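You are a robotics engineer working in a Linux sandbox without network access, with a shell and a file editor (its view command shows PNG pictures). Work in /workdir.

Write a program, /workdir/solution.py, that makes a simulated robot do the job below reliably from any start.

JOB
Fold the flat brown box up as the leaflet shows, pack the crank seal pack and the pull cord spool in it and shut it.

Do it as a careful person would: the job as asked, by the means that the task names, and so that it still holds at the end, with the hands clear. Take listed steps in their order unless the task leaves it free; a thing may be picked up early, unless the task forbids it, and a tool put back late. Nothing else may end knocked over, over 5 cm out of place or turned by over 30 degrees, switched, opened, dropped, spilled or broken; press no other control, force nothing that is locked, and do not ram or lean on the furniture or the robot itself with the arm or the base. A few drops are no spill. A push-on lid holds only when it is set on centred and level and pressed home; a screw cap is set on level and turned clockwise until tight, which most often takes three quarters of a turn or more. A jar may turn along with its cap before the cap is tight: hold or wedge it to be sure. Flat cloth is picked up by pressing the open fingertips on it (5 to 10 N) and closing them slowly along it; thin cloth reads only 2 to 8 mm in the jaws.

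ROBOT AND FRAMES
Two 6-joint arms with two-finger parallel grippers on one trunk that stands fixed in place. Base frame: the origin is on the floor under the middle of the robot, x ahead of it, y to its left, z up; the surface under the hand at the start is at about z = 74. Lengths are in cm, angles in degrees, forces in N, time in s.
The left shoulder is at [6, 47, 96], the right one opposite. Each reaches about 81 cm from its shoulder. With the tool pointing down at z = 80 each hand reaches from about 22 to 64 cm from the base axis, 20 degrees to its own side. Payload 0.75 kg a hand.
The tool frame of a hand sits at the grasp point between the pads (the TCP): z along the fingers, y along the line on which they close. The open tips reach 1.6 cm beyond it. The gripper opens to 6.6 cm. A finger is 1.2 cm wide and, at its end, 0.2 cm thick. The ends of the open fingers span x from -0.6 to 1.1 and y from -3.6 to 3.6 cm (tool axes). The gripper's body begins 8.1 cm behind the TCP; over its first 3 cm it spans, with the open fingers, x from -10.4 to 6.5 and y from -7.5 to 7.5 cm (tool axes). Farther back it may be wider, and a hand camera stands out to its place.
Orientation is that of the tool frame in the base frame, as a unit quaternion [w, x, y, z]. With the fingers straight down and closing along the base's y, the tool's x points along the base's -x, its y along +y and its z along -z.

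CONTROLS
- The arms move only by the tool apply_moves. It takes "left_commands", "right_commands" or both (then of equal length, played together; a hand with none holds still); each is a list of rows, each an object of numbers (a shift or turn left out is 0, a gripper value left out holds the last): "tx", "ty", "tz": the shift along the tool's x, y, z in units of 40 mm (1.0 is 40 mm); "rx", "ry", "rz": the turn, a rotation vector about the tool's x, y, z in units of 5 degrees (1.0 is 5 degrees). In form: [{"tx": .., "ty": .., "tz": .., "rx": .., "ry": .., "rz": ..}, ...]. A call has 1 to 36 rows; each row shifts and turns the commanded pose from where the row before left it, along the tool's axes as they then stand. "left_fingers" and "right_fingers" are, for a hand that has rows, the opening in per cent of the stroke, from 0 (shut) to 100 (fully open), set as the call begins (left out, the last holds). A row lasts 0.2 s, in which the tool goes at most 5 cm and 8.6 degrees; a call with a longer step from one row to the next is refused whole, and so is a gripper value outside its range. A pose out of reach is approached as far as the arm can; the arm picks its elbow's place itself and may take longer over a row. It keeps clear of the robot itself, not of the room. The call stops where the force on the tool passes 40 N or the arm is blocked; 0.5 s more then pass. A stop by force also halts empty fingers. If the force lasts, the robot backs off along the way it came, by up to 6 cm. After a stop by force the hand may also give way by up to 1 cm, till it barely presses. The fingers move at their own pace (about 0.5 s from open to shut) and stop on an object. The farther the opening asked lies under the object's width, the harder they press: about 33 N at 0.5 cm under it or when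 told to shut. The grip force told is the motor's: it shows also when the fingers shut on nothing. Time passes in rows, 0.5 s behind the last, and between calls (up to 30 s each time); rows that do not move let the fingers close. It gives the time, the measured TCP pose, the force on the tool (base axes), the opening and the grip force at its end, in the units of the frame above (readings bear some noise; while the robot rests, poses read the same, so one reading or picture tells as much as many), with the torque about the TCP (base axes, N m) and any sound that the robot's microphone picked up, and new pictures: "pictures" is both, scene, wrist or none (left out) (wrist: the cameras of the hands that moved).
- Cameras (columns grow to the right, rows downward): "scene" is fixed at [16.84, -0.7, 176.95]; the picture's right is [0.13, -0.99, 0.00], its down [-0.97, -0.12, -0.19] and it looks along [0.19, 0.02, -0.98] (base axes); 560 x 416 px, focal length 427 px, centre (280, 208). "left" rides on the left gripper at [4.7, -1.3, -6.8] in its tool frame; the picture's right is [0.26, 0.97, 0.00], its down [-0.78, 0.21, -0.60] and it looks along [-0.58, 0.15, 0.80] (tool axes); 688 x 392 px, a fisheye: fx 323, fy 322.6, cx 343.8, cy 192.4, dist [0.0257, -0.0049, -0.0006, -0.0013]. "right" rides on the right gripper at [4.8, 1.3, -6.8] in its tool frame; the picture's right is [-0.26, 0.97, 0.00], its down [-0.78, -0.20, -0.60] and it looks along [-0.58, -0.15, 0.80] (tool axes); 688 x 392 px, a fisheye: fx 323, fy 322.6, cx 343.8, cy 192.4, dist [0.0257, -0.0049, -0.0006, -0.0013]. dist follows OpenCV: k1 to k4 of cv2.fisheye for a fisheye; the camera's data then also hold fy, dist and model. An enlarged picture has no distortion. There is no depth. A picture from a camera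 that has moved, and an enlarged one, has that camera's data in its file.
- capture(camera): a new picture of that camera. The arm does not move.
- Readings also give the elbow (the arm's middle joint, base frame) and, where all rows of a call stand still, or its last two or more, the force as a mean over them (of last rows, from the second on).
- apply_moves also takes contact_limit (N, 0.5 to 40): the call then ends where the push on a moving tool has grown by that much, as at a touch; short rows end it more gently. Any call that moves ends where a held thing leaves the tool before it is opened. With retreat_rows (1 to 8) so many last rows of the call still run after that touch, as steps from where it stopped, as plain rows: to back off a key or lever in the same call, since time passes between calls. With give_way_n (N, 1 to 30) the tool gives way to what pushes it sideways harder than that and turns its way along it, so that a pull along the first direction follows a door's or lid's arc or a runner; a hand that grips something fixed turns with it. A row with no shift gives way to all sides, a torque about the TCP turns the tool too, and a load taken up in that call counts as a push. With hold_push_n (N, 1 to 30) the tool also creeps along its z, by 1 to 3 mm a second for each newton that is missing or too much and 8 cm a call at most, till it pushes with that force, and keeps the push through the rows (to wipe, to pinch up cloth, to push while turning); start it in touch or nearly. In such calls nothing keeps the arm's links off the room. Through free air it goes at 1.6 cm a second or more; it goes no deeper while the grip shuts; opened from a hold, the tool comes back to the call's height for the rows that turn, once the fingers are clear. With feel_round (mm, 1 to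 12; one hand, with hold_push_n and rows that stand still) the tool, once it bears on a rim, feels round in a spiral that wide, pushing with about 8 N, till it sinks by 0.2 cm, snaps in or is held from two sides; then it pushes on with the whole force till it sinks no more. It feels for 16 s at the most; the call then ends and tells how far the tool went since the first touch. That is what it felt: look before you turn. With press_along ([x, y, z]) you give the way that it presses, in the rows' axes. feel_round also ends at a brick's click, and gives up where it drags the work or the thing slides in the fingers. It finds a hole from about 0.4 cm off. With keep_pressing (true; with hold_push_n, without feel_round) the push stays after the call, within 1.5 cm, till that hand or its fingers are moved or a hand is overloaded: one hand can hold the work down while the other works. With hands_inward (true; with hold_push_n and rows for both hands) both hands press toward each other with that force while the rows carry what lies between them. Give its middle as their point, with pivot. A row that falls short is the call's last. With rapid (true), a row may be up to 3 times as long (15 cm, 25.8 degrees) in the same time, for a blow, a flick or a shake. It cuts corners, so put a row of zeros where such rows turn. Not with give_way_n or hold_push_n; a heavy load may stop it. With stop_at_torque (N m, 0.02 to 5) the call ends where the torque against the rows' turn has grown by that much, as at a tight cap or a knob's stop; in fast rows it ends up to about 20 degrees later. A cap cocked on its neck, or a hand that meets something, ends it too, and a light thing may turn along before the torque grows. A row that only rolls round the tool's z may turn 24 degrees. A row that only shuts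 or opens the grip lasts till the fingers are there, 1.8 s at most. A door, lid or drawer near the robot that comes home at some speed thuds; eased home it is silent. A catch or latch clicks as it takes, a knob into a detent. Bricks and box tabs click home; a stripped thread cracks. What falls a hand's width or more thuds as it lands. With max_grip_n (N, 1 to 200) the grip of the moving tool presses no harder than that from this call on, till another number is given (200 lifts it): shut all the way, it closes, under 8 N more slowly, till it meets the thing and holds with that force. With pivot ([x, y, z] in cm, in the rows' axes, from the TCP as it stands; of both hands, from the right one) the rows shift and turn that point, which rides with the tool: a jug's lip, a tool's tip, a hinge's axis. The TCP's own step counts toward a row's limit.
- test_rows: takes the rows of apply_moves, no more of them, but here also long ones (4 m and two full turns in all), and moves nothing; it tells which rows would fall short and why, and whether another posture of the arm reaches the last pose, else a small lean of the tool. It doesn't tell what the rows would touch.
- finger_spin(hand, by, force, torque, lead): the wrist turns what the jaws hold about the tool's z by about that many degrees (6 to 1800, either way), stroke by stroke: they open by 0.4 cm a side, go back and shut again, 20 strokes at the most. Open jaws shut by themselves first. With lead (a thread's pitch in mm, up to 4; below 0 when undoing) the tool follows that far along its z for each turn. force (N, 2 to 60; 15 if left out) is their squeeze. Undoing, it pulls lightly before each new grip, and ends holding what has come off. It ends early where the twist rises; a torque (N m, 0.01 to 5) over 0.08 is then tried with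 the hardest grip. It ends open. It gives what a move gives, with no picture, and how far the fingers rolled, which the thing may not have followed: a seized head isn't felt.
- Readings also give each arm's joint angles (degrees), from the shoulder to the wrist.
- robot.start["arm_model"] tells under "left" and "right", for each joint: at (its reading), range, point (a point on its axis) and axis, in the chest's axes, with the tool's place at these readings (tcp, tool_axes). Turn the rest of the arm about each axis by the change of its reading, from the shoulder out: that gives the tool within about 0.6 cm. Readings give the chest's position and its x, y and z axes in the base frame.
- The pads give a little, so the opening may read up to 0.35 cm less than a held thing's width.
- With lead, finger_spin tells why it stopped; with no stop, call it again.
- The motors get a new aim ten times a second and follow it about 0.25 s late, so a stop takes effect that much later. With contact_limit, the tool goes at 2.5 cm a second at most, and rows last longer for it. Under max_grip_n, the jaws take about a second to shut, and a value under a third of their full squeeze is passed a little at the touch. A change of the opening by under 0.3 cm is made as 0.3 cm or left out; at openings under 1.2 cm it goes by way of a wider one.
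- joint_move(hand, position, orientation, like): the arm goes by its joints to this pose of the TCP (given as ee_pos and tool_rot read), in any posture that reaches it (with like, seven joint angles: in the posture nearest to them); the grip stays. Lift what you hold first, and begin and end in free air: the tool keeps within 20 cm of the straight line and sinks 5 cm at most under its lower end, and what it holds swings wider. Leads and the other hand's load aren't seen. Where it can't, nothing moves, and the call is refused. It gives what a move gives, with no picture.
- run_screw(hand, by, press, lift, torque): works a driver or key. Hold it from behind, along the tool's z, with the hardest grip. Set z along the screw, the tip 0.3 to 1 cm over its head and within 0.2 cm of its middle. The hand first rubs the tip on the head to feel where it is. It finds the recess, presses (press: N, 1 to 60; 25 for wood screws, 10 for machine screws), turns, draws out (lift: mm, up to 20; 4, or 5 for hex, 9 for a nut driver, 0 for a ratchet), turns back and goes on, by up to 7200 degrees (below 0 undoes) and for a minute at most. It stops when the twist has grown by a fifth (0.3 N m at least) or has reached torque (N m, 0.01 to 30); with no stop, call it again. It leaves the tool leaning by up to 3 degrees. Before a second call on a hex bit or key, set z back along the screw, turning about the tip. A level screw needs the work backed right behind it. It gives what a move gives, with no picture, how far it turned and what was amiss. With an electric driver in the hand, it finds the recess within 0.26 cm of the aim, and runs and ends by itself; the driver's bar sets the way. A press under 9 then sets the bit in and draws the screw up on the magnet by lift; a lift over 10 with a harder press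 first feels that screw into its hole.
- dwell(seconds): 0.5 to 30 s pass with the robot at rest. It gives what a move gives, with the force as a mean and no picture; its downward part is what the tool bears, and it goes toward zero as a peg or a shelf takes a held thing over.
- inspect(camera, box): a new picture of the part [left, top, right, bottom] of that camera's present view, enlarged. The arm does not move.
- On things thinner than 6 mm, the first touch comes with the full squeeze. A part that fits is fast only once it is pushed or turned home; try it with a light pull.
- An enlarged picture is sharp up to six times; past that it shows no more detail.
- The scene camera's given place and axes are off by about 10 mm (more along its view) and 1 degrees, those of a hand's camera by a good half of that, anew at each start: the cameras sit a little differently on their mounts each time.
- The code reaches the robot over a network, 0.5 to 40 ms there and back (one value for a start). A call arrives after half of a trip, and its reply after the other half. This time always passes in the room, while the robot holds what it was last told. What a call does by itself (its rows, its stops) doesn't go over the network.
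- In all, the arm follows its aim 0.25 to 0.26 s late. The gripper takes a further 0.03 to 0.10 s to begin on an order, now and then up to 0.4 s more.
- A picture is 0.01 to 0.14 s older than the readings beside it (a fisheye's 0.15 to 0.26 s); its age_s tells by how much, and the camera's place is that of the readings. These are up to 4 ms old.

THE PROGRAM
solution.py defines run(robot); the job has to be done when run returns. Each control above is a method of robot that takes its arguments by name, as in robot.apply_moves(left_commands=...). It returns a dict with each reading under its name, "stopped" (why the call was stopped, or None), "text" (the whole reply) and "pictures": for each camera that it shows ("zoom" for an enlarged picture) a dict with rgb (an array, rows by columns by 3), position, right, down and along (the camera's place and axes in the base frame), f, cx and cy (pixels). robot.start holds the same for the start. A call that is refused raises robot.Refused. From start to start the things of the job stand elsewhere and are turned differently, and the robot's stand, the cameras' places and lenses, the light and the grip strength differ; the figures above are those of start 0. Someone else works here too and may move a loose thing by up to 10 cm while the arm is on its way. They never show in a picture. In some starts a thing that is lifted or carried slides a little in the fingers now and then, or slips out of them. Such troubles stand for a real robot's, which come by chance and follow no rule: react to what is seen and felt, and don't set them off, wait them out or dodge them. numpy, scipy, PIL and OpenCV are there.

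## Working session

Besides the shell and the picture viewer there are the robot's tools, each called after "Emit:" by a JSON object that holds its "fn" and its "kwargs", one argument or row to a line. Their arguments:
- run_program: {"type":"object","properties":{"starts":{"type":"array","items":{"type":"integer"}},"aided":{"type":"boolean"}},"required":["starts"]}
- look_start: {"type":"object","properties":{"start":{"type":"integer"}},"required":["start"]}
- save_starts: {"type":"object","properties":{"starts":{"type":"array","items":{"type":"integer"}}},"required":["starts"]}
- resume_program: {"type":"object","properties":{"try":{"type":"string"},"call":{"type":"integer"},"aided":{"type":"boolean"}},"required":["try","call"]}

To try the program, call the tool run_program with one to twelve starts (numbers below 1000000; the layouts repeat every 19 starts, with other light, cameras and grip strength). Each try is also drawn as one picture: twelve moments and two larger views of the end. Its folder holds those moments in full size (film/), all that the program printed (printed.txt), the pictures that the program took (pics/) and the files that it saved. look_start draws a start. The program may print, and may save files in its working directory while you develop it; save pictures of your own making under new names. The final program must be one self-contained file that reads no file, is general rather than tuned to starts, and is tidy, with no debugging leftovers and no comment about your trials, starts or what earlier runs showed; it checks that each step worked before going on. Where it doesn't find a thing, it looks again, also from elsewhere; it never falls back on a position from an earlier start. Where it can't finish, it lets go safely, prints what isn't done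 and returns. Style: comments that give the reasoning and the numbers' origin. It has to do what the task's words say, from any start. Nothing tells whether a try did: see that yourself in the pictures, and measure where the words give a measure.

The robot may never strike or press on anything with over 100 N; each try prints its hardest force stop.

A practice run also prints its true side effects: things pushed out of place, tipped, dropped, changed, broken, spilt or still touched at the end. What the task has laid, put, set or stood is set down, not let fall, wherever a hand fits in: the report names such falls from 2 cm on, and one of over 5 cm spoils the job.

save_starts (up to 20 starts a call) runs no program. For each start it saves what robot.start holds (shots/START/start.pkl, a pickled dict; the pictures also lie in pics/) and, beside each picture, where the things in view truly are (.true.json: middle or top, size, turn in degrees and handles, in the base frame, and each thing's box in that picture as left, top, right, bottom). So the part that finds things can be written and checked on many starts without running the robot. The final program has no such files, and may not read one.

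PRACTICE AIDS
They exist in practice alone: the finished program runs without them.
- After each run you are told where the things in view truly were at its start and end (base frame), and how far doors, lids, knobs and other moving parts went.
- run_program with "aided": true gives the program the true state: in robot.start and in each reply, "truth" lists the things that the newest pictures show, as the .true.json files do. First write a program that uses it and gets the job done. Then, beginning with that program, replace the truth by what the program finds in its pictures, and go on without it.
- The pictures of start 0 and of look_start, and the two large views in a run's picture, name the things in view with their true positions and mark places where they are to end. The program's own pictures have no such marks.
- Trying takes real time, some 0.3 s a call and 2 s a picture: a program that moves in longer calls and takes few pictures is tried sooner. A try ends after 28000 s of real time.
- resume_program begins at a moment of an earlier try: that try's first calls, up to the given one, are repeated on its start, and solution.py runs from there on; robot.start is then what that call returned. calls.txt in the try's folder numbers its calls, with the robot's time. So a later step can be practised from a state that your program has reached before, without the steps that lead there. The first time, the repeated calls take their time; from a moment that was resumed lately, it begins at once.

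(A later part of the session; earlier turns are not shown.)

```bash
cd /workdir; cat src/f_rig.py
```

```text
from e_room import *  #dev


# ---------------------------------------------------------------- moving

def station(point, R, push=(0, 0, 0), contact=TIP):
    """A tool pose that brings `contact` (tool frame) to a point, and the push of the fingers there."""
    return (vec(point) - R @ contact, R), vec(push)


def in_room(place, *stations):
    """Stations of a thing's frame in the base frame, with the thing at this place."""
    frame = on_table(place)
    return [(compose(frame, pose), frame[1] @ push) for pose, push in stations]


class Act:
    """What a hand does in one go, in the frame of what it works on.

    It comes to `start` through free air with the jaws `opening` wide and then runs its legs.
    `helper` is the start and opening of the other hand, if that joins in.
    """

    def __init__(self, hand, start, opening, helper=None):
        self.hand, self.legs = hand, []
        self.starts = {hand: (start, opening), **({OTHER[hand]: helper} if helper else {})}
        self.last = {hand: first for hand, (first, _) in self.starts.items()}

    def then(self, speed, *stations, other=None, opening=None, **options):
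        """Add a leg through stations, at `speed` cm a row; options are those of Rig.perform."""
        paths = {self.hand: stations, **({OTHER[self.hand]: other} if other else {})}
        self.legs.append((speed, paths, opening, options))
        self.last.update({hand: way[-1] for hand, way in paths.items() if way})
        return self

    def poses(self, hand):
        """Every pose of one hand, with its opening."""
        (pose, _), opening = self.starts[hand]
        poses = [(pose, opening)]
        for _, paths, width, _ in self.legs:
            opening = opening if width is None or hand != self.hand else width
            poses += [(pose, opening) for pose, _ in paths.get(hand, ())]
        return poses

    def balls(self, hand, first=0):
        """The room that one hand takes up, thinned out to one ball a cubic centimetre."""
        balls = np.vstack([hand_balls(hand, *pose) for pose in self.poses(hand)[first:]])
        return balls[np.unique(np.round(balls), axis=0, return_index=True)[1]]


class Rig:
    """Both arms, moved by true poses, and the cameras."""

    def __init__(self, robot):
        self.robot, self.reply = robot, robot.start
        self.arms = {hand: Arm(hand, robot.start) for hand in HANDS}
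        self.scene, self.room = Scene(self.arms), Room()
        self.latest = {c: View(c, robot.start["pictures"][c], self.arms.get(c)) for c in (*HANDS, "scene")}
        self.clicks = 0
        self.holding = None    # the act by which a hand is pressing the box down
        self.jolted = []    # an idle hand whose commanded pose was reset by the other's stop
        self.busy = []    # hands in the middle of an act

    def take(self, reply):
        self.reply = reply
        self.clicks += sum(line.count("click") for line in reply["text"].splitlines() if "heard" in line)
        for arm in self.arms.values():
            arm.read(reply)

    def play(self, paths, fingers=None, wait=0, free=False, laden=False, **options):
        """Run paths (hand: list of motor angles and push) together; False if they were cut short.

        fingers gives openings in cm; wait adds rows at rest; free says that nothing is touched
        on the way, so that the joints' lag can be learned from it. The robot also stops when card
        merely slides through the jaws; that counts only if the hand is `laden`, meant to hold on.
        """
        asked, paths, self.jolted = list(paths), {**{hand: [] for hand in self.jolted}, **paths}, []
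        count = max(max(len(path) for path in paths.values()) + wait, 1)
        paths = {hand: list(path) or [(self.arms[hand].goal, self.arms[hand].push)] for hand, path in paths.items()}
        paths = {hand: path + path[-1:] * (count - len(path)) for hand, path in paths.items()}
        for hand, width in (fingers or {}).items():
            options[hand + "_fingers"] = float(np.clip(100 * width / OPEN, 0, 100))
        before = {hand: self.arms[hand].q for hand in paths}
        for i in range(0, count, 36):
            rows = {hand + "_commands": self.arms[hand].rows(path[i:i + 36]) for hand, path in paths.items()}
            self.take(self.robot.apply_moves(**rows, **options))
            trace(self, paths)  #dev
            stopped = self.reply["stopped"] or ""
            if stopped or "out of reach" in self.reply["text"]:
                for hand, arm in self.arms.items():
                    if hand in asked or hand in stopped:
                        arm.resync()
                    elif stopped:
                        arm.command, self.jolted = arm.read_pose, [hand]
                if laden or "left the tool" not in stopped:
                    return False
                row = re.search(r"row (\d+)", stopped)
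                done = min(i + (int(row[1]) if row else 36), count) - 1
                return self.play({hand: paths[hand][done:] for hand in asked}, **options)
        for hand in asked:
            if free and not self.arms[hand].astray():
                self.arms[hand].learn_lag(self.arms[hand].q - before[hand])
        return True

    def path(self, hand, stations, speed, turn):
        """A path through stations of the base frame, in straight lines."""
        arm = self.arms[hand]
        path = [(arm.goal, arm.push)]
        for pose, push in stations:
            q, before = path[-1]
            leg = arm.straight(q, pose, speed, turn)
            # A push grows by 3 N a row at most.
            leg += leg[-1:] * (int(norm(push - before) / 3) + 1 - len(leg))
            path += [(q, before + (push - before) * (i + 1) / len(leg)) for i, q in enumerate(leg)]
        return path[1:]

    def move(self, speed, stations, turn=7.0, brace=0.0, **options):
        """Take the hands through their stations (hand: list) at `speed` cm and `turn` degrees a row.

        The hand that holds the box down pushes back by the share `brace` of the other's level push.
        """
        paths = {hand: self.path(hand, way, speed, turn) for hand, way in stations.items()}
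        if brace:
            arm = self.arms[self.holding.hand]
            paths[arm.name] = [(arm.goal, arm.push * UP - brace * push * (1 - UP)) for _, push in paths[OTHER[arm.name]]]
        return self.play(paths, **options)

    def steady(self, weights):
        """Trim the aim of the hand that holds the box down till it reads its push and no more.

        Friction in its joints alone can add 18 N to that reading, and at 40 N all motion is stopped.
        `weights` say which parts (x, y, z) of the reading count.
        """
        if self.holding is not None:
            arm = self.arms[self.holding.hand]
            excess = (arm.force + arm.push) * weights
            if norm(excess) > 4:
                arm.trim = arm.trim + arm.yielding(arm.q, excess)
                self.play({arm.name: []})

    def perform(self, act, place, confirm=None):
        """Run an act's legs on a thing at this place; Trouble as soon as one goes wrong.

        Besides the options of `play`, a leg may have `relax` (stop pushing first), `landing` (what
        the table then bears over 12 N is taken off the next leg's push: near its shoulder an arm is
        so stiff that 3 mm make 20 N), `grip` (the least and greatest opening that means "held")
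        and `expect` (handed to `confirm` after the leg).
        """
        arm, excess, self.busy = self.arms[act.hand], 0.0, list(act.starts)
        for number, (speed, paths, opening, options) in enumerate(act.legs):
            if act is not self.holding:
                # Once the work is under way, the sideways part is what keeps the box in its place.
                self.steady(UP if number else 1)
            options = dict(options, fingers=None if opening is None else {act.hand: opening}, laden="grip" in options)
            (least, most), expected = options.pop("grip", (-1, 99)), options.pop("expect", None)
            landing, borne = options.pop("landing", False), arm.force[2]
            if options.pop("relax", False):
                arm.relax()
            paths = {hand: [(pose, push + excess * UP) for pose, push in in_room(place, *way)] for hand, way in paths.items()}
            if not self.move(speed, paths, **options):
                raise Trouble(f"the {act.hand} hand was stopped ({self.reply['stopped'] or 'out of reach'})")
            excess = landing * max(arm.force[2] - borne - 12, 0)
            if options.get("free") and arm.astray():
                raise Trouble(f"the {act.hand} hand has met something")
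            if not least <= arm.opening <= most:
                raise Trouble(f"the {act.hand} hand's grip reads {arm.opening} cm")
            if expected:
                confirm(expected)
        self.busy = []

    def back_off(self, hand, opening):
        """Stop pushing, let go, and draw the fingers out the way they point, then upward."""
        arm = self.arms[hand]
        arm.relax()
        self.play({hand: []})
        self.play({hand: []}, {hand: opening}, wait=2, max_grip_n=200)
        for back, up in ((4, 0), (2, 5), (0, 3)):
            p, R = arm.true_pose(arm.goal)
            pose = p - back * R[:, 2] + up * UP, R
            if arm.motor_angles(pose, arm.goal) is not None and self.room.fixed_gaps(pose[0] - 10 * R[:, 2]) > 3:
                self.move(1.2, {hand: [(pose, np.zeros(3))]})
        self.busy = [other for other in self.busy if other != hand]

    def free_hands(self):
        """After trouble: every hand that is at the work draws back, the one that holds the box down last."""
        for hand, arm in self.arms.items():
            if not self.is_holding(hand) and (hand in self.busy or self.clearance(hand, [arm.q], arm.opening)[0] < 2):
                self.back_off(hand, OPEN if arm.opening > 3 else 3)
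        self.let_go()
        self.busy = []

    def from_other(self, hand, balls):
        other = self.arms[OTHER[hand]]
        return ball_gaps(balls, arm_balls(other, other.goal, other.opening))

    def clearance(self, hand, angles, opening, load=None):
        """For each set of motor angles, how far the arm stays from everything but its load (cm)."""
        balls = np.vstack([arm_balls(self.arms[hand], q, opening) for q in angles])
        points, (p, R) = balls[:, :3], on_table(self.scene.place)
        gaps = [*card_gaps((points - p) @ R, self.scene.angles).values(), points[:, 2] - TABLE,
                *(thing_gaps(*thing, points) for thing in self.room.things.items() if thing[0] != load),
                self.room.fixed_gaps(points) + 1]
        gaps = np.minimum(np.min(gaps, 0) - balls[:, 3], self.from_other(hand, balls) - 0.5)
        return gaps.reshape(len(angles), -1).min(1)

    def route(self, hand, q1, opening):
        """Joint sweeps from where the hand is to q1 that keep 2.5 cm clear, or nearly; else None."""
        arm = self.arms[hand]
        q0 = arm.goal

        def raised(q, back, up):
            p, R = arm.true_pose(q)
            return arm.motor_angles((p - back * R[:, 2] + up * UP, R), q)

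        def slack(vias):
            path = [q for a, b in zip([q0] + vias, vias + [q1]) for q, _ in arm.sweep(a, b, 2.5, 10)]
            tips = np.array([arm.fk(q)[0] for q in path])
            # Near its two ends the way may be as tight as they are.
            wanted = np.min([np.minimum(2.5, gap - 0.3 + 0.2 * np.linalg.norm(tips - arm.fk(q)[0], axis=1))
                             for q, gap in zip((q0, q1), ends)], 0)
            return (self.clearance(hand, path, opening) - wanted).min()

        ends = self.clearance(hand, (q0, q1), opening)
        rises = ((0, 0), (6, 0), (0, 7), (6, 7), (4, 14))
        lists = [[raised(q, *rise) for q, rise in ((q0, a), (q1, b)) if any(rise)] for a in rises for b in rises]
        lists = sorted((vias for vias in lists if all(q is not None for q in vias)), key=len)
        middle = (q0 + q1) / 2
        detours = [q for q in (raised(middle, 0, 12), raised(middle, 10, 15), arm.rest) if q is not None]
        lists += [vias[:1] + [q] + vias[1:] for q in detours for vias in lists if len(vias) != 1]
        best = (-np.inf, None)
        for vias in lists:
            best = max(best, (slack(vias), vias), key=lambda b: b[0])
            if best[0] >= 0:
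                break
        if best[0] > -1.2:
            return [row for a, b in zip([q0] + best[1], best[1] + [q1]) for row in arm.sweep(a, b)]

    def travel(self, hand, q, opening=OPEN, polite=False):
        """Bring a hand through free air to motor angles q; an idle other hand makes way, unless `polite`."""
        arm, other = self.arms[hand], OTHER[hand]
        if np.abs(q - arm.goal).max() < 0.5 and abs(opening - arm.opening) < 0.3:
            return
        crowded = self.from_other(hand, arm_balls(arm, q, opening)).min() < 0.5
        rows = None if crowded else self.route(hand, q, opening)
        if rows is None and not polite and not self.is_holding(other):
            self.retire(other)
            rows = self.route(hand, q, opening)
        if rows is None:
            raise Trouble(f"no free way for the {hand} hand")
        before = arm.q
        if not self.play({hand: rows}, {hand: opening}, free=True):
            self.back_off(hand, opening)
            raise Trouble(f"the {hand} hand was stopped on its way")
        if arm.astray():
            # Nothing is near enough to be touched, so what was learned of the joints' lag doesn't hold here.
            log("ASTRAY", hand)  #dev
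            arm.bias_count[:] = 0
            arm.learn_lag(arm.q - before)
            self.play({hand: []}, wait=2)

    def retire(self, hand):
        self.travel(hand, self.arms[hand].rest, polite=True)

    def clear_away(self):
        self.let_go()
        for hand, arm in self.arms.items():
            self.travel(hand, arm.rest)

    def is_holding(self, hand):
        return self.holding is not None and self.holding.hand == hand

    def make_way(self, hand, poses):
        """Send the other hand off if it is idle and within 2 cm of these poses (with openings) of this one."""
        arm = self.arms[hand]
        balls = np.vstack([arm_balls(arm, arm.ik(pose), opening) for pose, opening in poses])
        if self.from_other(hand, balls).min() < 2 and not self.is_holding(OTHER[hand]):
            self.retire(OTHER[hand])

    def approach(self, act, place):
        """Bring the act's hands to their starts."""
        if len(act.starts) == 1:
            self.make_way(act.hand, [(compose(on_table(place), pose), w) for pose, w in act.poses(act.hand)])
        for hand, (start, opening) in act.starts.items():
            q = self.arms[hand].motor_angles(in_room(place, start)[0][0])
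            if q is None:
                raise Trouble(f"the {hand} hand cannot reach its work")
            self.travel(hand, q, opening)

    def let_go(self):
        """Lift the hand that holds the box down."""
        if self.holding is not None:
            hand, arm = self.holding.hand, self.arms[self.holding.hand]
            p, R = arm.true_pose()
            poses = [(p + up * UP, R) for up in (0.3, 8.5)]
            self.make_way(hand, [(pose, arm.opening) for pose in poses])
            self.holding = None
            arm.relax()
            self.move(2, {hand: [(pose, np.zeros(3)) for pose in poses]}, wait=1)

    def viewpoints(self, hand, target, distance=26):
        """Motor angles from which the hand's camera sees a point, those from straight above first."""
        arm = self.arms[hand]
        sights = [-UP] + [rot_z(a) @ rot_y(tilt) @ -UP for tilt in (22, 42) for a in range(0, 360, 45)]
        found = []
        for sight, spin in itertools.product(sights, range(0, 360, 45)):
            # The fingers take up the picture's lower part, so the point is put 15 degrees above its middle.
            camera = target - distance * sight, axes(sight, (cosd(spin), sind(spin), 0)) @ rot_x(-15)
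            q = arm.motor_angles(compose(camera, invert(arm.mount())))
            if q is not None and spare(q) > 1.5 and abs(q[3]) < 120:
                found.append(q)
        return [q for q, gap in zip(found, self.clearance(hand, found, OPEN) if found else ()) if gap > 3]

    def views(self, *cameras):
        # A picture can be a quarter of a second old, so the arms first come to rest.
        self.take(self.robot.dwell(seconds=0.5))
        for c in cameras:
            self.latest[c] = View(c, self.robot.capture(camera=c)["pictures"][c], self.arms.get(c), self.latest[c].picture.gain)
        return [self.latest[c] for c in cameras]

    def shots(self, views):
        return [(view.picture, view.world_pose(self.scene.state)) for view in views]
```

```bash
cd /workdir; cat src/b_arm.py; cat dev/roll.py
```

```text
from a_math import *  #dev


# ---------------------------------------------------------------- the arms

# Links as robot.start["arm_model"] gives them with all joints at zero (cm).
UPPER_ARM, FOREARM, HAND = vec(5.955, 0, 30), 30.0, 19.97
UPPER, KINK = norm(UPPER_ARM), atan2d(UPPER_ARM[0], UPPER_ARM[2])
JOINT_LOW, JOINT_HIGH = vec(-175, -104, 2, -175, -105, -175), vec(175, 70, 178, 175, 126, 175)
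# A joint stops short of its aim by its friction, and sags by a bias that differs from day to
# day (degrees, at 7 N m on the shoulder; both grow with that load, see Arm.expected_lag).
JOINT_FRICTION, JOINT_BIAS = vec(0.13, 1.06, 0.37, 0.13, 0.24, 0.2), vec(0.06, 0.3, 0, -0.27, 0.08, 0.2)
# N m per degree, from pressing on the table.
JOINT_STIFFNESS = vec(2.5, 4.8, 3.3, 1.5, 3.0, 1.0)
# Middle of the shut fingers' end, in the tool frame.
TIP = vec(0.41, 0, 1.6)
OPEN = 6.6
# Expected size of an arm's errors: six joint offsets (degrees; the task gives 2 to 6 for the
# tool), the camera's shift (cm) and turn on its mount, and the shoulder's sag per N m.
ERROR_SPREAD = vec(1.5, 1.5, 1.5, 4, 3, 4, 0.5, 0.5, 0.6, 0.4, 0.4, 0.4, 0.1)


def spare(q):
    """How far joint angles stay from the limits, the straight wrist and the stretched elbow.

    In cm of the tool's way; 4 degrees at the wrist count as 1 cm.
    """
    degrees = np.minimum(np.minimum(q - JOINT_LOW, JOINT_HIGH - q).min(-1) - 3, q[..., 4] - 8)
    return np.minimum(degrees / 4, (UPPER + FOREARM) * (cosd(5.5) - cosd((q[..., 2] - KINK) / 2)))


class Arm:
    """One arm: kinematics, the errors of its readings, and the lag of its soft joints.

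    "Motor" angles are those that the robot reads and aims at; "true" ones differ from
    them by offsets that are measured with the hand's camera (see Eyes.calibrate).
    """

    def __init__(self, name, start):
        self.name = name
        self.side = SIDE[name]
        self.shoulder = vec(start["chest position"]) + vec(start["arm_model"][name]["point"][1])
        # The left arm counts its three roll joints the other way round.
        self.signs = vec(-1, 1, 1, -1, 1, -1) if name == "left" else np.ones(6)
        self.errors = np.zeros(len(ERROR_SPREAD))
        self.bias, self.bias_count = JOINT_BIAS.copy(), np.ones(6)
        self.read(start)
        self.resync()
        # The hand rests beside the work or over the robot's deck: where it least hides the table
        # from the fixed camera.
        eye = vec(start["pictures"]["scene"]["position"])
        sight = unit(vec(38, 0, TABLE) - eye)
        rests = [self.ik((vec(x, y * self.side, 108), attitude(0, 0, roll * self.side))) for x, y, roll in ((30, 36, 0), (11, 22, -60))]
        self.rest = max(rests, key=lambda q: norm(np.cross(self.chain(q)[1] - eye, sight)))

    def chain(self, q):
        """Elbow, wrist centre and tool axes at joint angles q."""
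        waist = rot_z(q[0])
        fore = waist @ rot_y(q[1] + q[2])
        elbow = self.shoulder + waist @ rot_y(q[1]) @ UPPER_ARM
        return elbow, elbow + fore[:, 2] * FOREARM, fore @ rot_z(q[3]) @ rot_y(q[4]) @ rot_z(q[5])

    def fk(self, q):
        _, wrist, R = self.chain(q)
        return wrist + R[:, 2] * HAND, R

    def ik(self, pose, near=None):
        """Joint angles (elbow up, wrist bent forward) for a TCP pose, or for a stack of poses.

        A pose that is too far gives a straight elbow.
        """
        p, R = pose
        w = p - R[..., 2] * HAND - self.shoulder
        c = np.clip(((w * w).sum(-1) - UPPER ** 2 - FOREARM ** 2) / (2 * UPPER * FOREARM), -1, 1)
        bend, waist = np.degrees(np.arccos(c)), atan2d(w[..., 1], w[..., 0])
        shoulder = (atan2d(np.hypot(w[..., 0], w[..., 1]), w[..., 2]) - KINK
                    - atan2d(FOREARM * sind(bend), UPPER + FOREARM * c))
        # The tool's axes, seen from the forearm.
        pitch, turn = (shoulder + bend + KINK)[..., None], waist[..., None]
        out = R[..., 0, :] * cosd(turn) + R[..., 1, :] * sind(turn)
        x = out * cosd(pitch) - R[..., 2, :] * sind(pitch)
        y = R[..., 1, :] * cosd(turn) - R[..., 0, :] * sind(turn)
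        z = out * sind(pitch) + R[..., 2, :] * cosd(pitch)
        q = np.stack([waist, shoulder, bend + KINK, atan2d(y[..., 2], x[..., 2]),
                      np.degrees(np.arccos(np.clip(z[..., 2], -1, 1))), atan2d(z[..., 1], -z[..., 0])], -1)
        if near is not None:
            q[..., 3::2] += 360 * np.round((near - q)[..., 3::2] / 360)
        return q

    def load(self, q):
        """Rough gravity torque on the shoulder, N m (three lumped links of under 1 kg)."""
        elbow, wrist, R = self.chain(q)
        out = vec(cosd(q[0]), sind(q[0]), 0)
        moment = 0.95 * elbow + 1.35 * wrist + 7.2 * R[:, 2] - 2.3 * self.shoulder
        return max(0.098 * moment @ out, 2.5)

    def offsets(self, q, errors=None):
        e = self.errors if errors is None else errors
        return e[:6] + vec(0, e[12] * (self.load(q) - 8), 0, 0, 0, 0)

    def true_pose(self, q=None, errors=None):
        q = self.q if q is None else q
        return self.fk(q + self.offsets(q, errors))

    def mount(self, errors=None):
        """The camera's pose in the tool frame."""
        e = self.errors if errors is None else errors
        s = self.side
        nominal = axes((-0.5767, 0.1529 * s, 0.8025), (-0.7758, 0.2053 * s, -0.5966))
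        return nudge((vec(4.75, -1.26 * s, -6.76), nominal), e[6:12])

    def camera_pose(self, q=None, errors=None):
        return compose(self.true_pose(q, errors), self.mount(errors))

    def motor_angles(self, pose, near=None):
        """Motor angles that put the TCP truly at the pose; None where the joints can't."""
        q = self.ik(pose, near)
        q = q - self.offsets(q)
        return q if spare(q) >= 0 else None

    def read(self, reply):
        n = self.name
        w, x, y, z = reply[n + "_tool_rot"]
        self.read_pose = vec(reply[n + "_ee_pos"]), Rotation.from_quat([x, y, z, w]).as_matrix()
        self.q = vec(reply[n + "_joint angles"])[[0, 1, 3, 4, 5, 6]] * self.signs
        # The pose is read more finely than the angles (0.1 mm against 0.1 degree).
        fine = self.ik(self.read_pose, self.q)
        if np.abs(fine - self.q).max() < 1:
            self.q = (self.q + fine) / 2
        self.force = vec(reply[n + "_contact_force"])
        self.opening = reply[n + "_opening"]

    def resync(self):
        """The robot's commanded pose has become the measured one (start, or after a stop)."""
        self.command, self.goal, self.aim = self.read_pose, self.q.copy(), self.q.copy()
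        self.heading, self.push, self.pushed = np.zeros(6), np.zeros(3), self.q.copy()
        self.trim = np.zeros(6)    # added to the aim for as long as the hand stays at its goal

    def relax(self):
        """Give up pushing, and stay where the hand has got to."""
        self.goal, self.push, self.trim = self.q.copy(), np.zeros(3), np.zeros(6)

    def expected_lag(self, q):
        """Where the joints come to rest against their aim, in free air."""
        extra = vec(0, self.load(q) - 7, 0, 0, 0, 0)
        return self.bias + 0.155 * extra - self.heading * (JOINT_FRICTION + 0.08 * extra)

    def astray(self):
        """In free air the hand comes to within half a centimetre of its goal."""
        return norm(self.fk(self.q)[0] - self.fk(self.goal)[0]) > 1

    def learn_lag(self, moved):
        """After a move through free air, update the bias of the joints that moved clearly."""
        clear = (np.abs(moved) > 1.5) & (np.abs(self.heading) == 1)
        self.bias_count = np.minimum(self.bias_count + clear, 6)
        self.bias += clear * (self.q - self.aim - self.expected_lag(self.q)) / np.maximum(self.bias_count, 1)

    def yielding(self, q, force):
        """How far beyond q the joints have to be aimed for the fingertips to push with this force."""
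        def tips(x):
            p, R = self.fk(x)
            return p + R @ TIP
        return force @ jacobian(tips, q)[1] * np.degrees(0.01) / JOINT_STIFFNESS

    def rows(self, path):
        """apply_moves rows for a list of (motor angles, push), aimed ahead by the joints' lag."""
        out = []
        p, R = self.command
        for q, push in path:
            pushed = q + self.yielding(q, push) if push.any() else q
            self.heading = np.clip(self.heading + (pushed - self.pushed) / 0.1, -1, 1)
            self.trim = self.trim * (q is self.goal)
            self.goal, self.push, self.pushed, self.aim = q, push, pushed, pushed - self.expected_lag(q) + self.trim
            p1, R1 = self.fk(self.aim)
            shift, turn = R.T @ (p1 - p), rotvec(R.T @ R1)
            # A row may go 5 cm and 8.6 degrees; the rest is made up in the next one.
            k = min(1, 4.9 / max(norm(shift), 1e-9), 8.4 / max(norm(turn), 1e-9))
            shift, turn = k * shift, k * turn
            values = np.r_[shift / 4, turn / 5]
            out.append({key: float(v) for key, v in zip(("tx", "ty", "tz", "rx", "ry", "rz"), values)})
            p, R = p + R @ shift, R @ rot(turn)
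        self.command = p, R
        return out

    def straight(self, q, pose, speed, turn=7.0):
        """Motor angles, one a row, from q to a true pose; the fingertips go in a straight line."""
        p0, R0 = self.true_pose(q)
        t0, t1 = p0 + R0 @ TIP, pose[0] + pose[1] @ TIP
        d = rotvec(R0.T @ pose[1])
        n = max(1, int(np.ceil(max(norm(t1 - t0) / speed, norm(d) / turn) - 1e-3)))
        path = []
        for i in range(1, n + 1):
            R = R0 @ rot(d * i / n)
            q = self.motor_angles((t0 + (t1 - t0) * i / n - R @ TIP, R), q)
            if q is None:
                raise Trouble(f"the {self.name} hand cannot reach {np.round(pose[0], 1)}")
            path.append(q)
        return path

    def sweep(self, q0, q1, speed=4.0, turn=7.5):
        """Motor angles, one a row, that go evenly in every joint from q0 to q1."""
        poses = [self.fk(q0 + (q1 - q0) * t) for t in np.linspace(0, 1, 7)]
        pace = max(max(norm(a[0] - b[0]) / speed, norm(rotvec(a[1].T @ b[1])) / turn)
                   for a, b in zip(poses, poses[1:]))
        n = max(1, int(np.ceil(6 * pace)))
        return [(q0 + (q1 - q0) * i / n, np.zeros(3)) for i in range(1, n + 1)]
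import re,sys,glob
for d in sys.argv[1:]:
    L=open(d+'/log.txt').read().split('\n'); on=False; A={'top':0,'inner':0,'front':0}; out=[]; n=0
    for l in L:
        if l.startswith('STEP'): 
            on='roll' in l
        for k,v in re.findall(r' (top|inner|front)=(-?\d+)',l): A[k]=int(v)
        if l.startswith('STEP stand the front'): out.append('pre%d/%d'%(A['top'],A['inner']))
        if on and l.startswith('#') and re.search(r' R\[ ?-?0\.  ',l):
            m=re.search(r'R\[(.*?)\] e\[(.*?)\]',l); p=list(map(float,m[1].split())); e=list(map(float,m[2].split()))
            if -11<p[1]<-5 and p[2]<7 and n<12: out.append('%d/%d'%(A['top'],A['inner'])+('(%.1f,%.1f)'%(e[1],e[2]) if n in(0,3,5) else '')); n+=1
        if l.startswith('RESULT roll'): out.append(l[-6:]); break
    print(d[5:],' '.join(out))
```

```bash
cd /workdir; awk '/^STEP roll/{c++} c>=1' runs/064_start63/log.txt | head -60 | cut -c1-260
```

```text
STEP roll the front wall over the ears call 393 t634 cpu84 {'fe+': 88, 'inner': 22, 'top': 1, 'be+': 88, 'front': 45, 'side+': 88, 'be-': 88, 'side-': 90, 'fe-': 89}
PLAN 3.06 [36.77  6.21  7.05] () [0.15]
WAY 0 right 0.1489237351732007
#394 t635 n2 R[ -0.   -21.6    8.64] e[-0.29  0.36 -0.03] F[ 5  3 -4] o6.6
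SEEN #397 S+R s0 fit295 mis1.0 [36.71  6.23  7.04] d[-0.19  0.23  0.04] top 11.1~1.4(1.4) inner 13.3~1.5(21.8) cpu84
#398 t638 n5 R[  0.   -16.85   3.09] e[-0.14  0.42  0.03] F[-5 -4  2] o6.6
#399 t641 n11 R[ -0.   -10.66   6.26] e[-0.01  0.14  0.18] F[-6 -6  1] o6.6 fe+=89 front=86
#400 t642 n4 R[-0.   -9.66  6.2 ] e[-0.48  0.51 -0.07] F[-4 -9  2] o6.5 inner=33 top=9 front=90 fe-=90
#401 t643 n2 R[-0.   -9.22  6.09] e[-0.5   0.44 -0.24] F[-5 -9  6] o6.6 inner=42 top=14
#402 t644 n2 R[-0.   -8.72  5.91] e[-0.53  0.22 -0.37] F[-6 -9  7] o6.6 inner=45 top=24
#403 t645 n2 R[-0.   -8.27  5.55] e[-0.48  0.02 -0.58] F[-6 -7  8] o6.6 top=41
#404 t646 n3 R[-0.   -7.83  5.05] e[-0.48 -0.24 -0.68] F[-6 -8  7] o6.6 top=58
#405 t647 n3 R[-0.   -7.42  4.49] e[-0.42 -0.37 -0.56] F[-5 -6  7] o6.6 top=67 be+=88
#406 t649 n7 R[-0.   -5.45  4.23] e[-0.12 -0.23 -0.29] F[-6 -6  3] o6.6 inner=38 top=63
#407 t650 n3 R[-0.   -5.41  4.05] e[-0.12 -0.06  0.  ] F[-5 -6  3] o5.7 inner=41 top=66
#408 t651 n3 R[-0.   -5.71  3.32] e[0.   0.09 0.11] F[-7 -8  4] o4.8 fe+=91 inner=43 top=80
#409 t653 n3 R[-0.   -6.2   2.54] e[0.16 0.15 0.29] F[-7 -6  3] o3.9 fe+=90 top=96 front=88 side+=90
#410 t654 n3 R[-0.   -6.79  2.08] e[0.16 0.37 0.59] F[-4 -5  1] o2.6 inner=56 top=97 front=90 stopped in row 3 (right hand): the held thing left the tool; the commanded pose is now the measured one
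#411 t655 n1 R[-0.   -6.79  2.08] e[ 0.09 -0.03  0.46] F[ 7 12  3] o2.6 inner=61
#412 t658 n14 R[-0.   -7.33  2.7 ] e[0.07 0.12 1.  ] F[ 2  3 -7] o1.1 inner=104 back=4 top=71
#413 t659 n1 L[0.02 4.58 0.36] e[ 0.03 -0.16  0.23] F[0 0 0] o0.0 inner=106
#414 t660 n4 R[-0.   -7.33  2.7 ] e[0.14 0.05 1.13] F[ 4  4 -4] o1.0 inner=107
#415 t662 n3 R[-0.   -7.33  2.5 ] e[-0.01 -0.12  0.81] F[1 0 2] o1.0 back=2 box[36.9  5.6  6. ]
#416 t663 n3 R[-0.   -7.33  2.3 ] e[-0.16 -0.29  0.51] F[1 0 9] o1.0 back=0
#417 t664 n3 R[-0.   -7.33  2.1 ] e[-0.13 -0.29  0.71] F[-1 -3 15] o1.0
#418 t665 n2 R[-0.   -7.33  1.8 ] e[-0.12 -0.28  0.96] F[-3 -3 17] o1.0 top=69
#419 t666 n3 R[-0.12 -7.61  2.76] e[-0.04  0.16  1.04] F[ 3  3 -5] o0.9 inner=110 back=3
#420 t668 n3 R[-0.12 -7.61  2.76] e[0.14 0.35 1.75] F[ 2  1 -2] o3.0 inner=74 back=0 top=61 front=85
#421 t669 n5 R[-0.   -7.33  9.  ] e[-0.06  0.19  1.38] F[ 1  1 -3] o3.0 fe+=88 inner=64 top=53 front=52 fe-=89
SEEN #424 S+R s0 fit288 mis0.0 [36.46  5.61  6.06] d[-0.34  0.21  0.06] front 51.9~0.7(51.9) top 62.3~1.9(53.3) inner 54.1~2.1(63.5) side+ 90.4~0.4(90.0) fe+ 88.6~6.0(87.8) side- 88.7~5.4(89.9) fe- 89.7~6.0(88.7) cpu86
RESULT roll the front wall over the ears True 0
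PLAN 3.06 [36.46  5.61  6.06] () [0.15]
WAY 0 right 0.1549368289695215
#425 t675 n15 R[  0.   -15.13   8.43] e[-0.45  0.38  1.13] F[-4 -2  2] o6.6
ASTRAY right
#426 t676 n2 R[  0.   -15.13   8.43] e[-0.05  0.2  -0.16] F[-4 -1  4] o6.6
SEEN #429 S+R s0 fit327 mis0.4 [36.53  5.68  5.96] d[-0.27  0.28 -0.04] top 60.5~1.6(53.3) inner 55.8~1.9(63.5) fe+ 88.6~6.0(87.8) side- 88.6~5.0(89.9) fe- 89.7~6.0(88.7) cpu87
#430 t680 n6 R[ 0.   -9.67  5.89] e[ 0.05 -0.09 -0.22] F[-4 -3  3] o6.6
#431 t682 n8 R[-0.   -5.3   6.44] e[ 0.02 -0.24 -0.01] F[-6 -5  1] o6.6 back=1 be+=90 box[36.8  7.7  5. ]
#432 t684 n6 R[-0.   -5.41  4.05] e[0.41 0.16 1.07] F[-7 -9 15] o5.7 fe+=95 inner=70 back=0 top=49 front=55 be-=90 fe-=95 box[36.9  8.4  5. ]
#433 t685 n3 R[-0.   -5.71  3.32] e[0.41 0.82 2.14] F[-7 -5 18] o5.3 fe+=111 inner=89 top=30 front=61 be-=88 fe-=101
#434 t686 n3 R[-0.   -6.2   2.54] e[0.42 1.53 3.19] F[-9 -6 22] o5.2 fe+=114 inner=92 top=26 front=64 fe-=104
#435 t687 n3 R[-0.   -6.79  2.08] e[0.39 2.09 3.71] F[-9 -2 22] o5.2 inner=89 top=29
#436 t691 n14 R[-0.   -7.33  2.7 ] e[0.85 0.91 3.1 ] F[-4 -4  5] o0.0 fe+=88 inner=70 back=-2 top=52 be+=86 front=44 lid=-1 be-=80 fe-=87 box[37.3  7.4  7. ]
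#437 t692 n4 R[-0.   -7.33  2.7 ] e[0.88 0.86 3.05] F[-4 -4  6] o0.0
#438 t693 n3 R[-0.   -7.33  2.5 ] e[0.89 0.85 3.2 ] F[ 0  1 37] o0.0 inner=64 top=59 front=42
#439 t695 n3 R[-0.   -7.33  2.3 ] e[0.88 0.85 3.4 ] F[ 0 -2  0] o0.0 inner=62 back=0 top=60 front=40 lid=-0 box[37.3  7.7  7. ] stopped in row 3 (right hand): the force on the tool passed its limit at 41 N (the readings are from after the stop); the commanded 
TROUBLE the right hand was stopped (stopped in row 3 (right hand): the force on the tool passed its limit at 41 N (the readings are from after the stop); the commanded pose is now the measured one)
#440 t696 n1 L[0.17 5.1  0.36] e[ 0.26 -0.21  0.45] F[-2  3  1] o0.0 R[ 0.88 -6.48  5.7 ] e[ 0.04 -0.01  0.01] F[1 2 0] o0.0
#441 t697 n2 R[ 0.88 -6.48  5.7 ] e[ 0.2  -0.12  0.  ] F[2 1 0] o3.0 fe+=89 top=58 be+=93 front=44 be-=87 fe-=91 box[37.2  8.6  7. ]
#442 t698 n4 R[ 0.72 -6.67  9.69] e[ 0.14 -0.13 -0.12] F[ 0  0 -3] o3.0 fe+=88 top=52 fe-=89
#443 t700 n6 R[ 0.64 -6.76 16.69] e[ 0.11 -0.15 -0.03] F[ 0  0 -4] o3.0
#444 t701 n3 R[ 0.64 -6.76 19.69] e[ 0.07 -0.15  0.  ] F[-4 -5 -3] o3.0
#445 t703 n7 L[0.46 4.77 9.4 ] e[-0.17  0.04 -0.34] F[-1 -1 -4] o0.0 be+=88 side-=89
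SEEN #448 S+R s0 fit245 mis0.0 [36.85  8.25  7.6 ] d[-0.35 -0.35  0.6 ] front 53.1~1.4(44.1) top 72.5~7.9(52.4) inner 60.5~12.8(63.3) side+ 90.6~0.4(90.0) fe+ 89.1~6.0(87.8) be+ 86.3~5.1(88.0) side- 87.8~5.8(88.7) fe- 89.6~6.0(88.9) be- 86.7~5.5(86.6) cpu88
#449 t708 n12 L[-3.68 28.81 32.47] e[ 0.06 -0.2  -0.29] F[-1 -1 -4] o6.6
#450 t710 n12 R[-13.62 -41.73  32.64] e[ 0.06  0.02 -0.13] F[5 2 2] o6.6
#451 t717 n16 L[ 8.19  1.88 16.23] e[ 0.11 -0.09 -0.2 ] F[-7  4  1] o6.6
SEEN #454 S+L s0 fit447 mis0.1 [37.04  8.77  7.54] d[-0.16  0.17  0.54] front 46.4~0.6(44.1) top 62.6~2.6(52.4) inner 58.4~2.7(63.3) fe+ 90.7~0.8(87.8) be+ 86.1~5.1(88.0) side- 90.3~0.7(88.7) fe- 89.6~6.0(88.9) be- 85.2~0.8(86.6) cpu90
RESULT roll the front wall over the ears None 0
```

```bash
cd /workdir; awk '/^STEP roll/{c++} c>=1' runs/064_start57/log.txt | head -38 | cut -c1-260; echo; awk '/^STEP roll/{c++} c>=1' runs/064_start58/log.txt | head -36 | cut -c1-260
```

```text
STEP roll the front wall over the ears call 276 t490 cpu69 {'side+': 89, 'front': 45, 'fe+': 89, 'top': 15, 'inner': 1, 'be+': 88, 'side-': 90, 'fe-': 88, 'be-': 88}
PLAN 1.53 [38.04  7.99 -7.72] () [0.33]
WAY 0 right 0.32579325192247444
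#277 t492 n5 R[  0.   -22.29   7.92] e[-0.01 -0.02  0.23] F[-3 -4  1] o6.6
SEEN #280 S+R s0 fit320 mis0.0 [38.03  7.92 -7.8 ] d[-0.17 -0.18  0.2 ] top 10.0~1.5(15.4) inner 7.5~1.5(1.4) cpu70
#281 t495 n1 L[-0.39  4.49  0.3 ] e[0.42 0.44 0.02] F[-4  1 19] o0.0
#282 t497 n5 R[  0.   -16.96   2.93] e[ 0.05 -0.12  0.07] F[-3 -4  4] o6.6
#283 t499 n11 R[  0.   -10.86   6.27] e[ 0.22 -0.24  0.1 ] F[-4 -7  2] o6.6 front=82 top=16
#284 t501 n4 R[ 0.   -9.66  6.2 ] e[-0.26  0.09 -0.11] F[-3 -9  3] o6.6 front=90 fe+=90 top=24 inner=4 fe-=90
#285 t502 n2 R[ 0.   -9.22  6.09] e[-0.3   0.03 -0.22] F[-1 -7  4] o6.6 top=33 inner=8
#286 t503 n2 R[ 0.   -8.72  5.91] e[-0.3  -0.17 -0.24] F[-3 -8  6] o6.6 top=43 inner=10
#287 t504 n2 R[ 0.   -8.27  5.55] e[-0.31 -0.36 -0.31] F[-4 -6  8] o6.6 top=57
#288 t505 n3 R[ 0.   -7.83  5.05] e[-0.31 -0.53 -0.64] F[-3 -7  8] o6.6 top=84
#289 t506 n3 R[ 0.   -7.42  4.49] e[-0.21 -0.74 -0.49] F[-3 -8  9] o6.6 top=95 inner=11
#290 t508 n7 R[ 0.   -5.45  4.23] e[ 0.07 -0.67 -0.55] F[-2 -6  5] o6.6 inner=7
#291 t509 n3 R[ 0.   -5.41  4.05] e[ 0.14 -0.37 -0.15] F[-4 -8  5] o5.7 front=88 top=97 inner=11
#292 t510 n3 R[ 0.   -5.71  3.32] e[ 0.23 -0.21  0.13] F[-5 -9  6] o4.8 inner=27
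#293 t512 n3 R[ 0.   -6.2   2.54] e[0.22 0.05 0.39] F[-3 -4  2] o3.7 side+=90 inner=43 stopped in row 3 (right hand): the held thing left the tool; the commanded pose is now the measured one
#294 t512 n1 R[ 0.   -6.2   2.54] e[ 0.14 -0.13  0.15] F[2 3 3] o3.7 inner=47
#295 t513 n1 L[0.05 4.92 0.36] e[ 0.18 -0.23  0.14] F[-1  1 -2] o0.0 inner=48
#296 t515 n3 R[ 0.   -6.79  2.08] e[0.19 0.05 0.51] F[ -4 -10   1] o2.6 inner=58 stopped in row 3 (right hand): the held thing left the tool; the commanded pose is now the measured one
#297 t516 n1 R[ 0.   -6.79  2.08] e[ 0.16 -0.06  0.45] F[-3 -5  4] o2.6 box[38.2  7.8 -8. ]
#298 t519 n13 R[ 0.   -7.33  2.7 ] e[0.02 0.22 0.6 ] F[ 4  7 -2] o1.1 front=90 top=70 back=3 inner=105 box[38.1  8.1 -8. ]
#299 t520 n4 R[ 0.   -7.33  2.7 ] e[0.02 0.21 0.61] F[ 3  8 -3] o1.1
#300 t521 n3 R[ 0.   -7.33  2.5 ] e[-0.09  0.05  0.14] F[ 2  3 10] o1.1 back=0 inner=106
#301 t522 n3 R[ 0.   -7.33  2.3 ] e[-0.08  0.06  0.31] F[ 0  1 16] o1.1
#302 t524 n3 R[ 0.   -7.33  2.1 ] e[-0.09  0.04  0.48] F[-1 -2 20] o1.1
#303 t524 n2 R[ 0.   -7.33  1.8 ] e[-0.08  0.03  0.77] F[-4 -7 21] o1.1
#304 t526 n3 R[-0.08 -7.3   2.57] e[-0.05  0.03  0.21] F[ 0  0 -4] o0.9 inner=110
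#305 t528 n3 R[-0.08 -7.3   2.57] e[-0.05  0.21  0.61] F[ 1  2 -2] o3.0 front=87 top=68 inner=81 box[37.9  7.7 -8. ]
#306 t529 n5 R[ 0.   -7.33  9.  ] e[-0.15  0.01  0.17] F[ 0  0 -3] o3.0 front=52 fe+=88 top=55 inner=62 fe-=88 box[37.8  7.2 -8. ]
SEEN #309 S+R s0 fit314 mis0.0 [37.52  7.01 -8.13] d[-0.28 -0.19 -0.13] front 51.2~0.7(51.7) top 65.5~2.2(55.2) inner 48.1~2.9(61.6) side+ 91.0~0.5(90.1) fe+ 89.4~6.0(88.5) side- 82.8~0.9(90.1) fe- 89.1~5.9(88.3) cpu71
RESULT roll the front wall over the ears True 0
PLAN 1.3 [37.52  7.01 -8.13] () [0.1]
WAY 0 right 0.10239880431613024
#310 t536 n19 R[  0.   -15.2    8.36] e[-0.17  0.26  0.73] F[-1  0  3] o6.6
SEEN #313 S+R s0 fit374 mis0.0 [37.5   7.05 -8.15] d[-0.3  -0.15 -0.15] top 64.7~2.1(55.2) inner 51.0~2.4(61.6) fe+ 89.3~6.0(88.5) side- 83.3~0.4(90.1) fe- 88.4~5.8(88.3) cpu72
#314 t540 n6 R[ 0.   -9.71  5.87] e[0.02 0.01 0.32] F[-3 -6  3] o6.6

STEP roll the front wall over the ears call 327 t575 cpu85 {'front': 47, 'side+': 89, 'top': 5, 'fe+': 88, 'side-': 89, 'inner': 14, 'fe-': 89, 'be+': 88, 'be-': 88}
PLAN 0.19 [35.22 -0.57 -8.96] () [0.]
WAY 0 right 0.0
#328 t577 n2 R[ -0.   -21.34   8.98] e[-0.11  0.14  0.  ] F[ 4  4 -4] o6.6
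SEEN #331 S+R s0 fit268 mis0.1 [35.39 -0.26 -8.91] d[0.09 0.04 0.09] front 50.8~0.3(46.9) top 8.3~2.6(5.4) inner 7.6~2.9(14.2) cpu86
#332 t581 n6 R[ -0.   -16.43   3.58] e[ 0.02 -0.03 -0.04] F[-3 -3  2] o6.6
#333 t584 n11 R[ -0.   -10.9    6.27] e[ 0.13 -0.2  -0.11] F[-2 -6  2] o6.6 front=82
#334 t585 n5 R[-0.   -9.66  6.2 ] e[-0.13  0.22 -0.21] F[ -3 -10   4] o6.6 front=90 top=14 fe+=90 inner=22
#335 t586 n2 R[-0.   -9.22  6.09] e[-0.11 -0.01 -0.22] F[-2 -9  6] o6.6 top=18 inner=27
#336 t587 n2 R[-0.   -8.72  5.91] e[-0.17 -0.18 -0.3 ] F[-3 -8  8] o6.6 top=28 inner=30
#337 t588 n2 R[-0.   -8.27  5.55] e[-0.16 -0.32 -0.4 ] F[-3 -7  9] o6.6 top=46
#338 t589 n3 R[-0.   -7.83  5.05] e[-0.19 -0.59 -0.55] F[-1 -4  8] o6.6 top=67
#339 t590 n3 R[-0.   -7.42  4.49] e[-0.26 -0.66 -0.64] F[-3 -5  7] o6.6 top=86 inner=28
#340 t592 n7 R[-0.   -5.45  4.23] e[-0.11 -0.47 -0.58] F[-4 -5  3] o6.6 top=80 inner=23
#341 t593 n3 R[-0.   -5.41  4.05] e[-0.06 -0.36 -0.4 ] F[-4 -6  4] o5.7 top=86 inner=26
#342 t594 n3 R[-0.   -5.71  3.32] e[-0.   -0.33 -0.12] F[-3 -7  4] o4.8 front=88 top=96 inner=32
#343 t595 n3 R[-0.   -6.2   2.54] e[ 0.05 -0.3  -0.04] F[-4 -5  4] o3.8 inner=50
#344 t596 n3 R[-0.   -6.79  2.08] e[ 0.01 -0.03  0.06] F[-3 -2  4] o2.7 inner=63
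#345 t600 n14 R[-0.   -7.33  2.7 ] e[-0.01  0.03 -0.26] F[ 2  8 -9] o0.8 front=90 top=69 inner=111
#346 t601 n4 R[-0.   -7.33  2.7 ] e[-0.02  0.04 -0.23] F[ 3  9 -8] o0.8
#347 t602 n3 R[-0.   -7.33  2.5 ] e[-0.02  0.01 -0.09] F[ 0  5 10] o0.8 top=71 inner=109
#348 t603 n3 R[-0.   -7.33  2.3 ] e[-0.01  0.01  0.07] F[ 1  4 14] o0.8 top=76 inner=105
#349 t605 n3 R[-0.   -7.33  2.1 ] e[-0.01 -0.01 -0.01] F[ 2  7 16] o0.9 top=80 inner=100 heard: click, click
#350 t606 n2 R[-0.   -7.33  1.8 ] e[-0.02 -0.02  0.03] F[ 2  9 16] o0.9
#351 t607 n3 R[-0.02 -7.35  1.83] e[-0.03  0.05 -0.02] F[-1 -1 -7] o0.9
#352 t608 n3 R[-0.02 -7.35  1.83] e[0.11 0.11 0.13] F[ 2  4 -3] o3.0
#353 t610 n5 R[-0.   -7.33  9.  ] e[-0.06 -0.17 -0.12] F[ 0  0 -4] o3.0
SEEN #356 S+R s0 fit314 mis0.2 [35.34 -0.23 -9.12] d[ 0.14  0.17 -0.12] cpu86
RESULT roll the front wall over the ears True 2

STEP lift the lid's edge call 356 t611 cpu87 {'front': 90, 'side+': 90, 'top': 80, 'fe+': 90, 'side-': 90, 'inner': 99, 'fe-': 90, 'be+': 88, 'be-': 88}
PLAN 0.19 [35.34 -0.23 -9.12] () [0.   0.02  inf  inf]
WAY 0 left 0.0
#357 t614 n7 L[-0.07  4.67  8.84] e[0.14 0.24 0.01] F[-2  1 -3] o0.0
#358 t617 n15 L[-27.04  18.44  32.42] e[ 0.06 -0.14 -0.01] F[ 3 -4  2] o6.6
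#359 t619 n3 R[-0. -1.  9.] e[-0.05 -0.13 -0.18] F[-4 -5  1] o0.0
```

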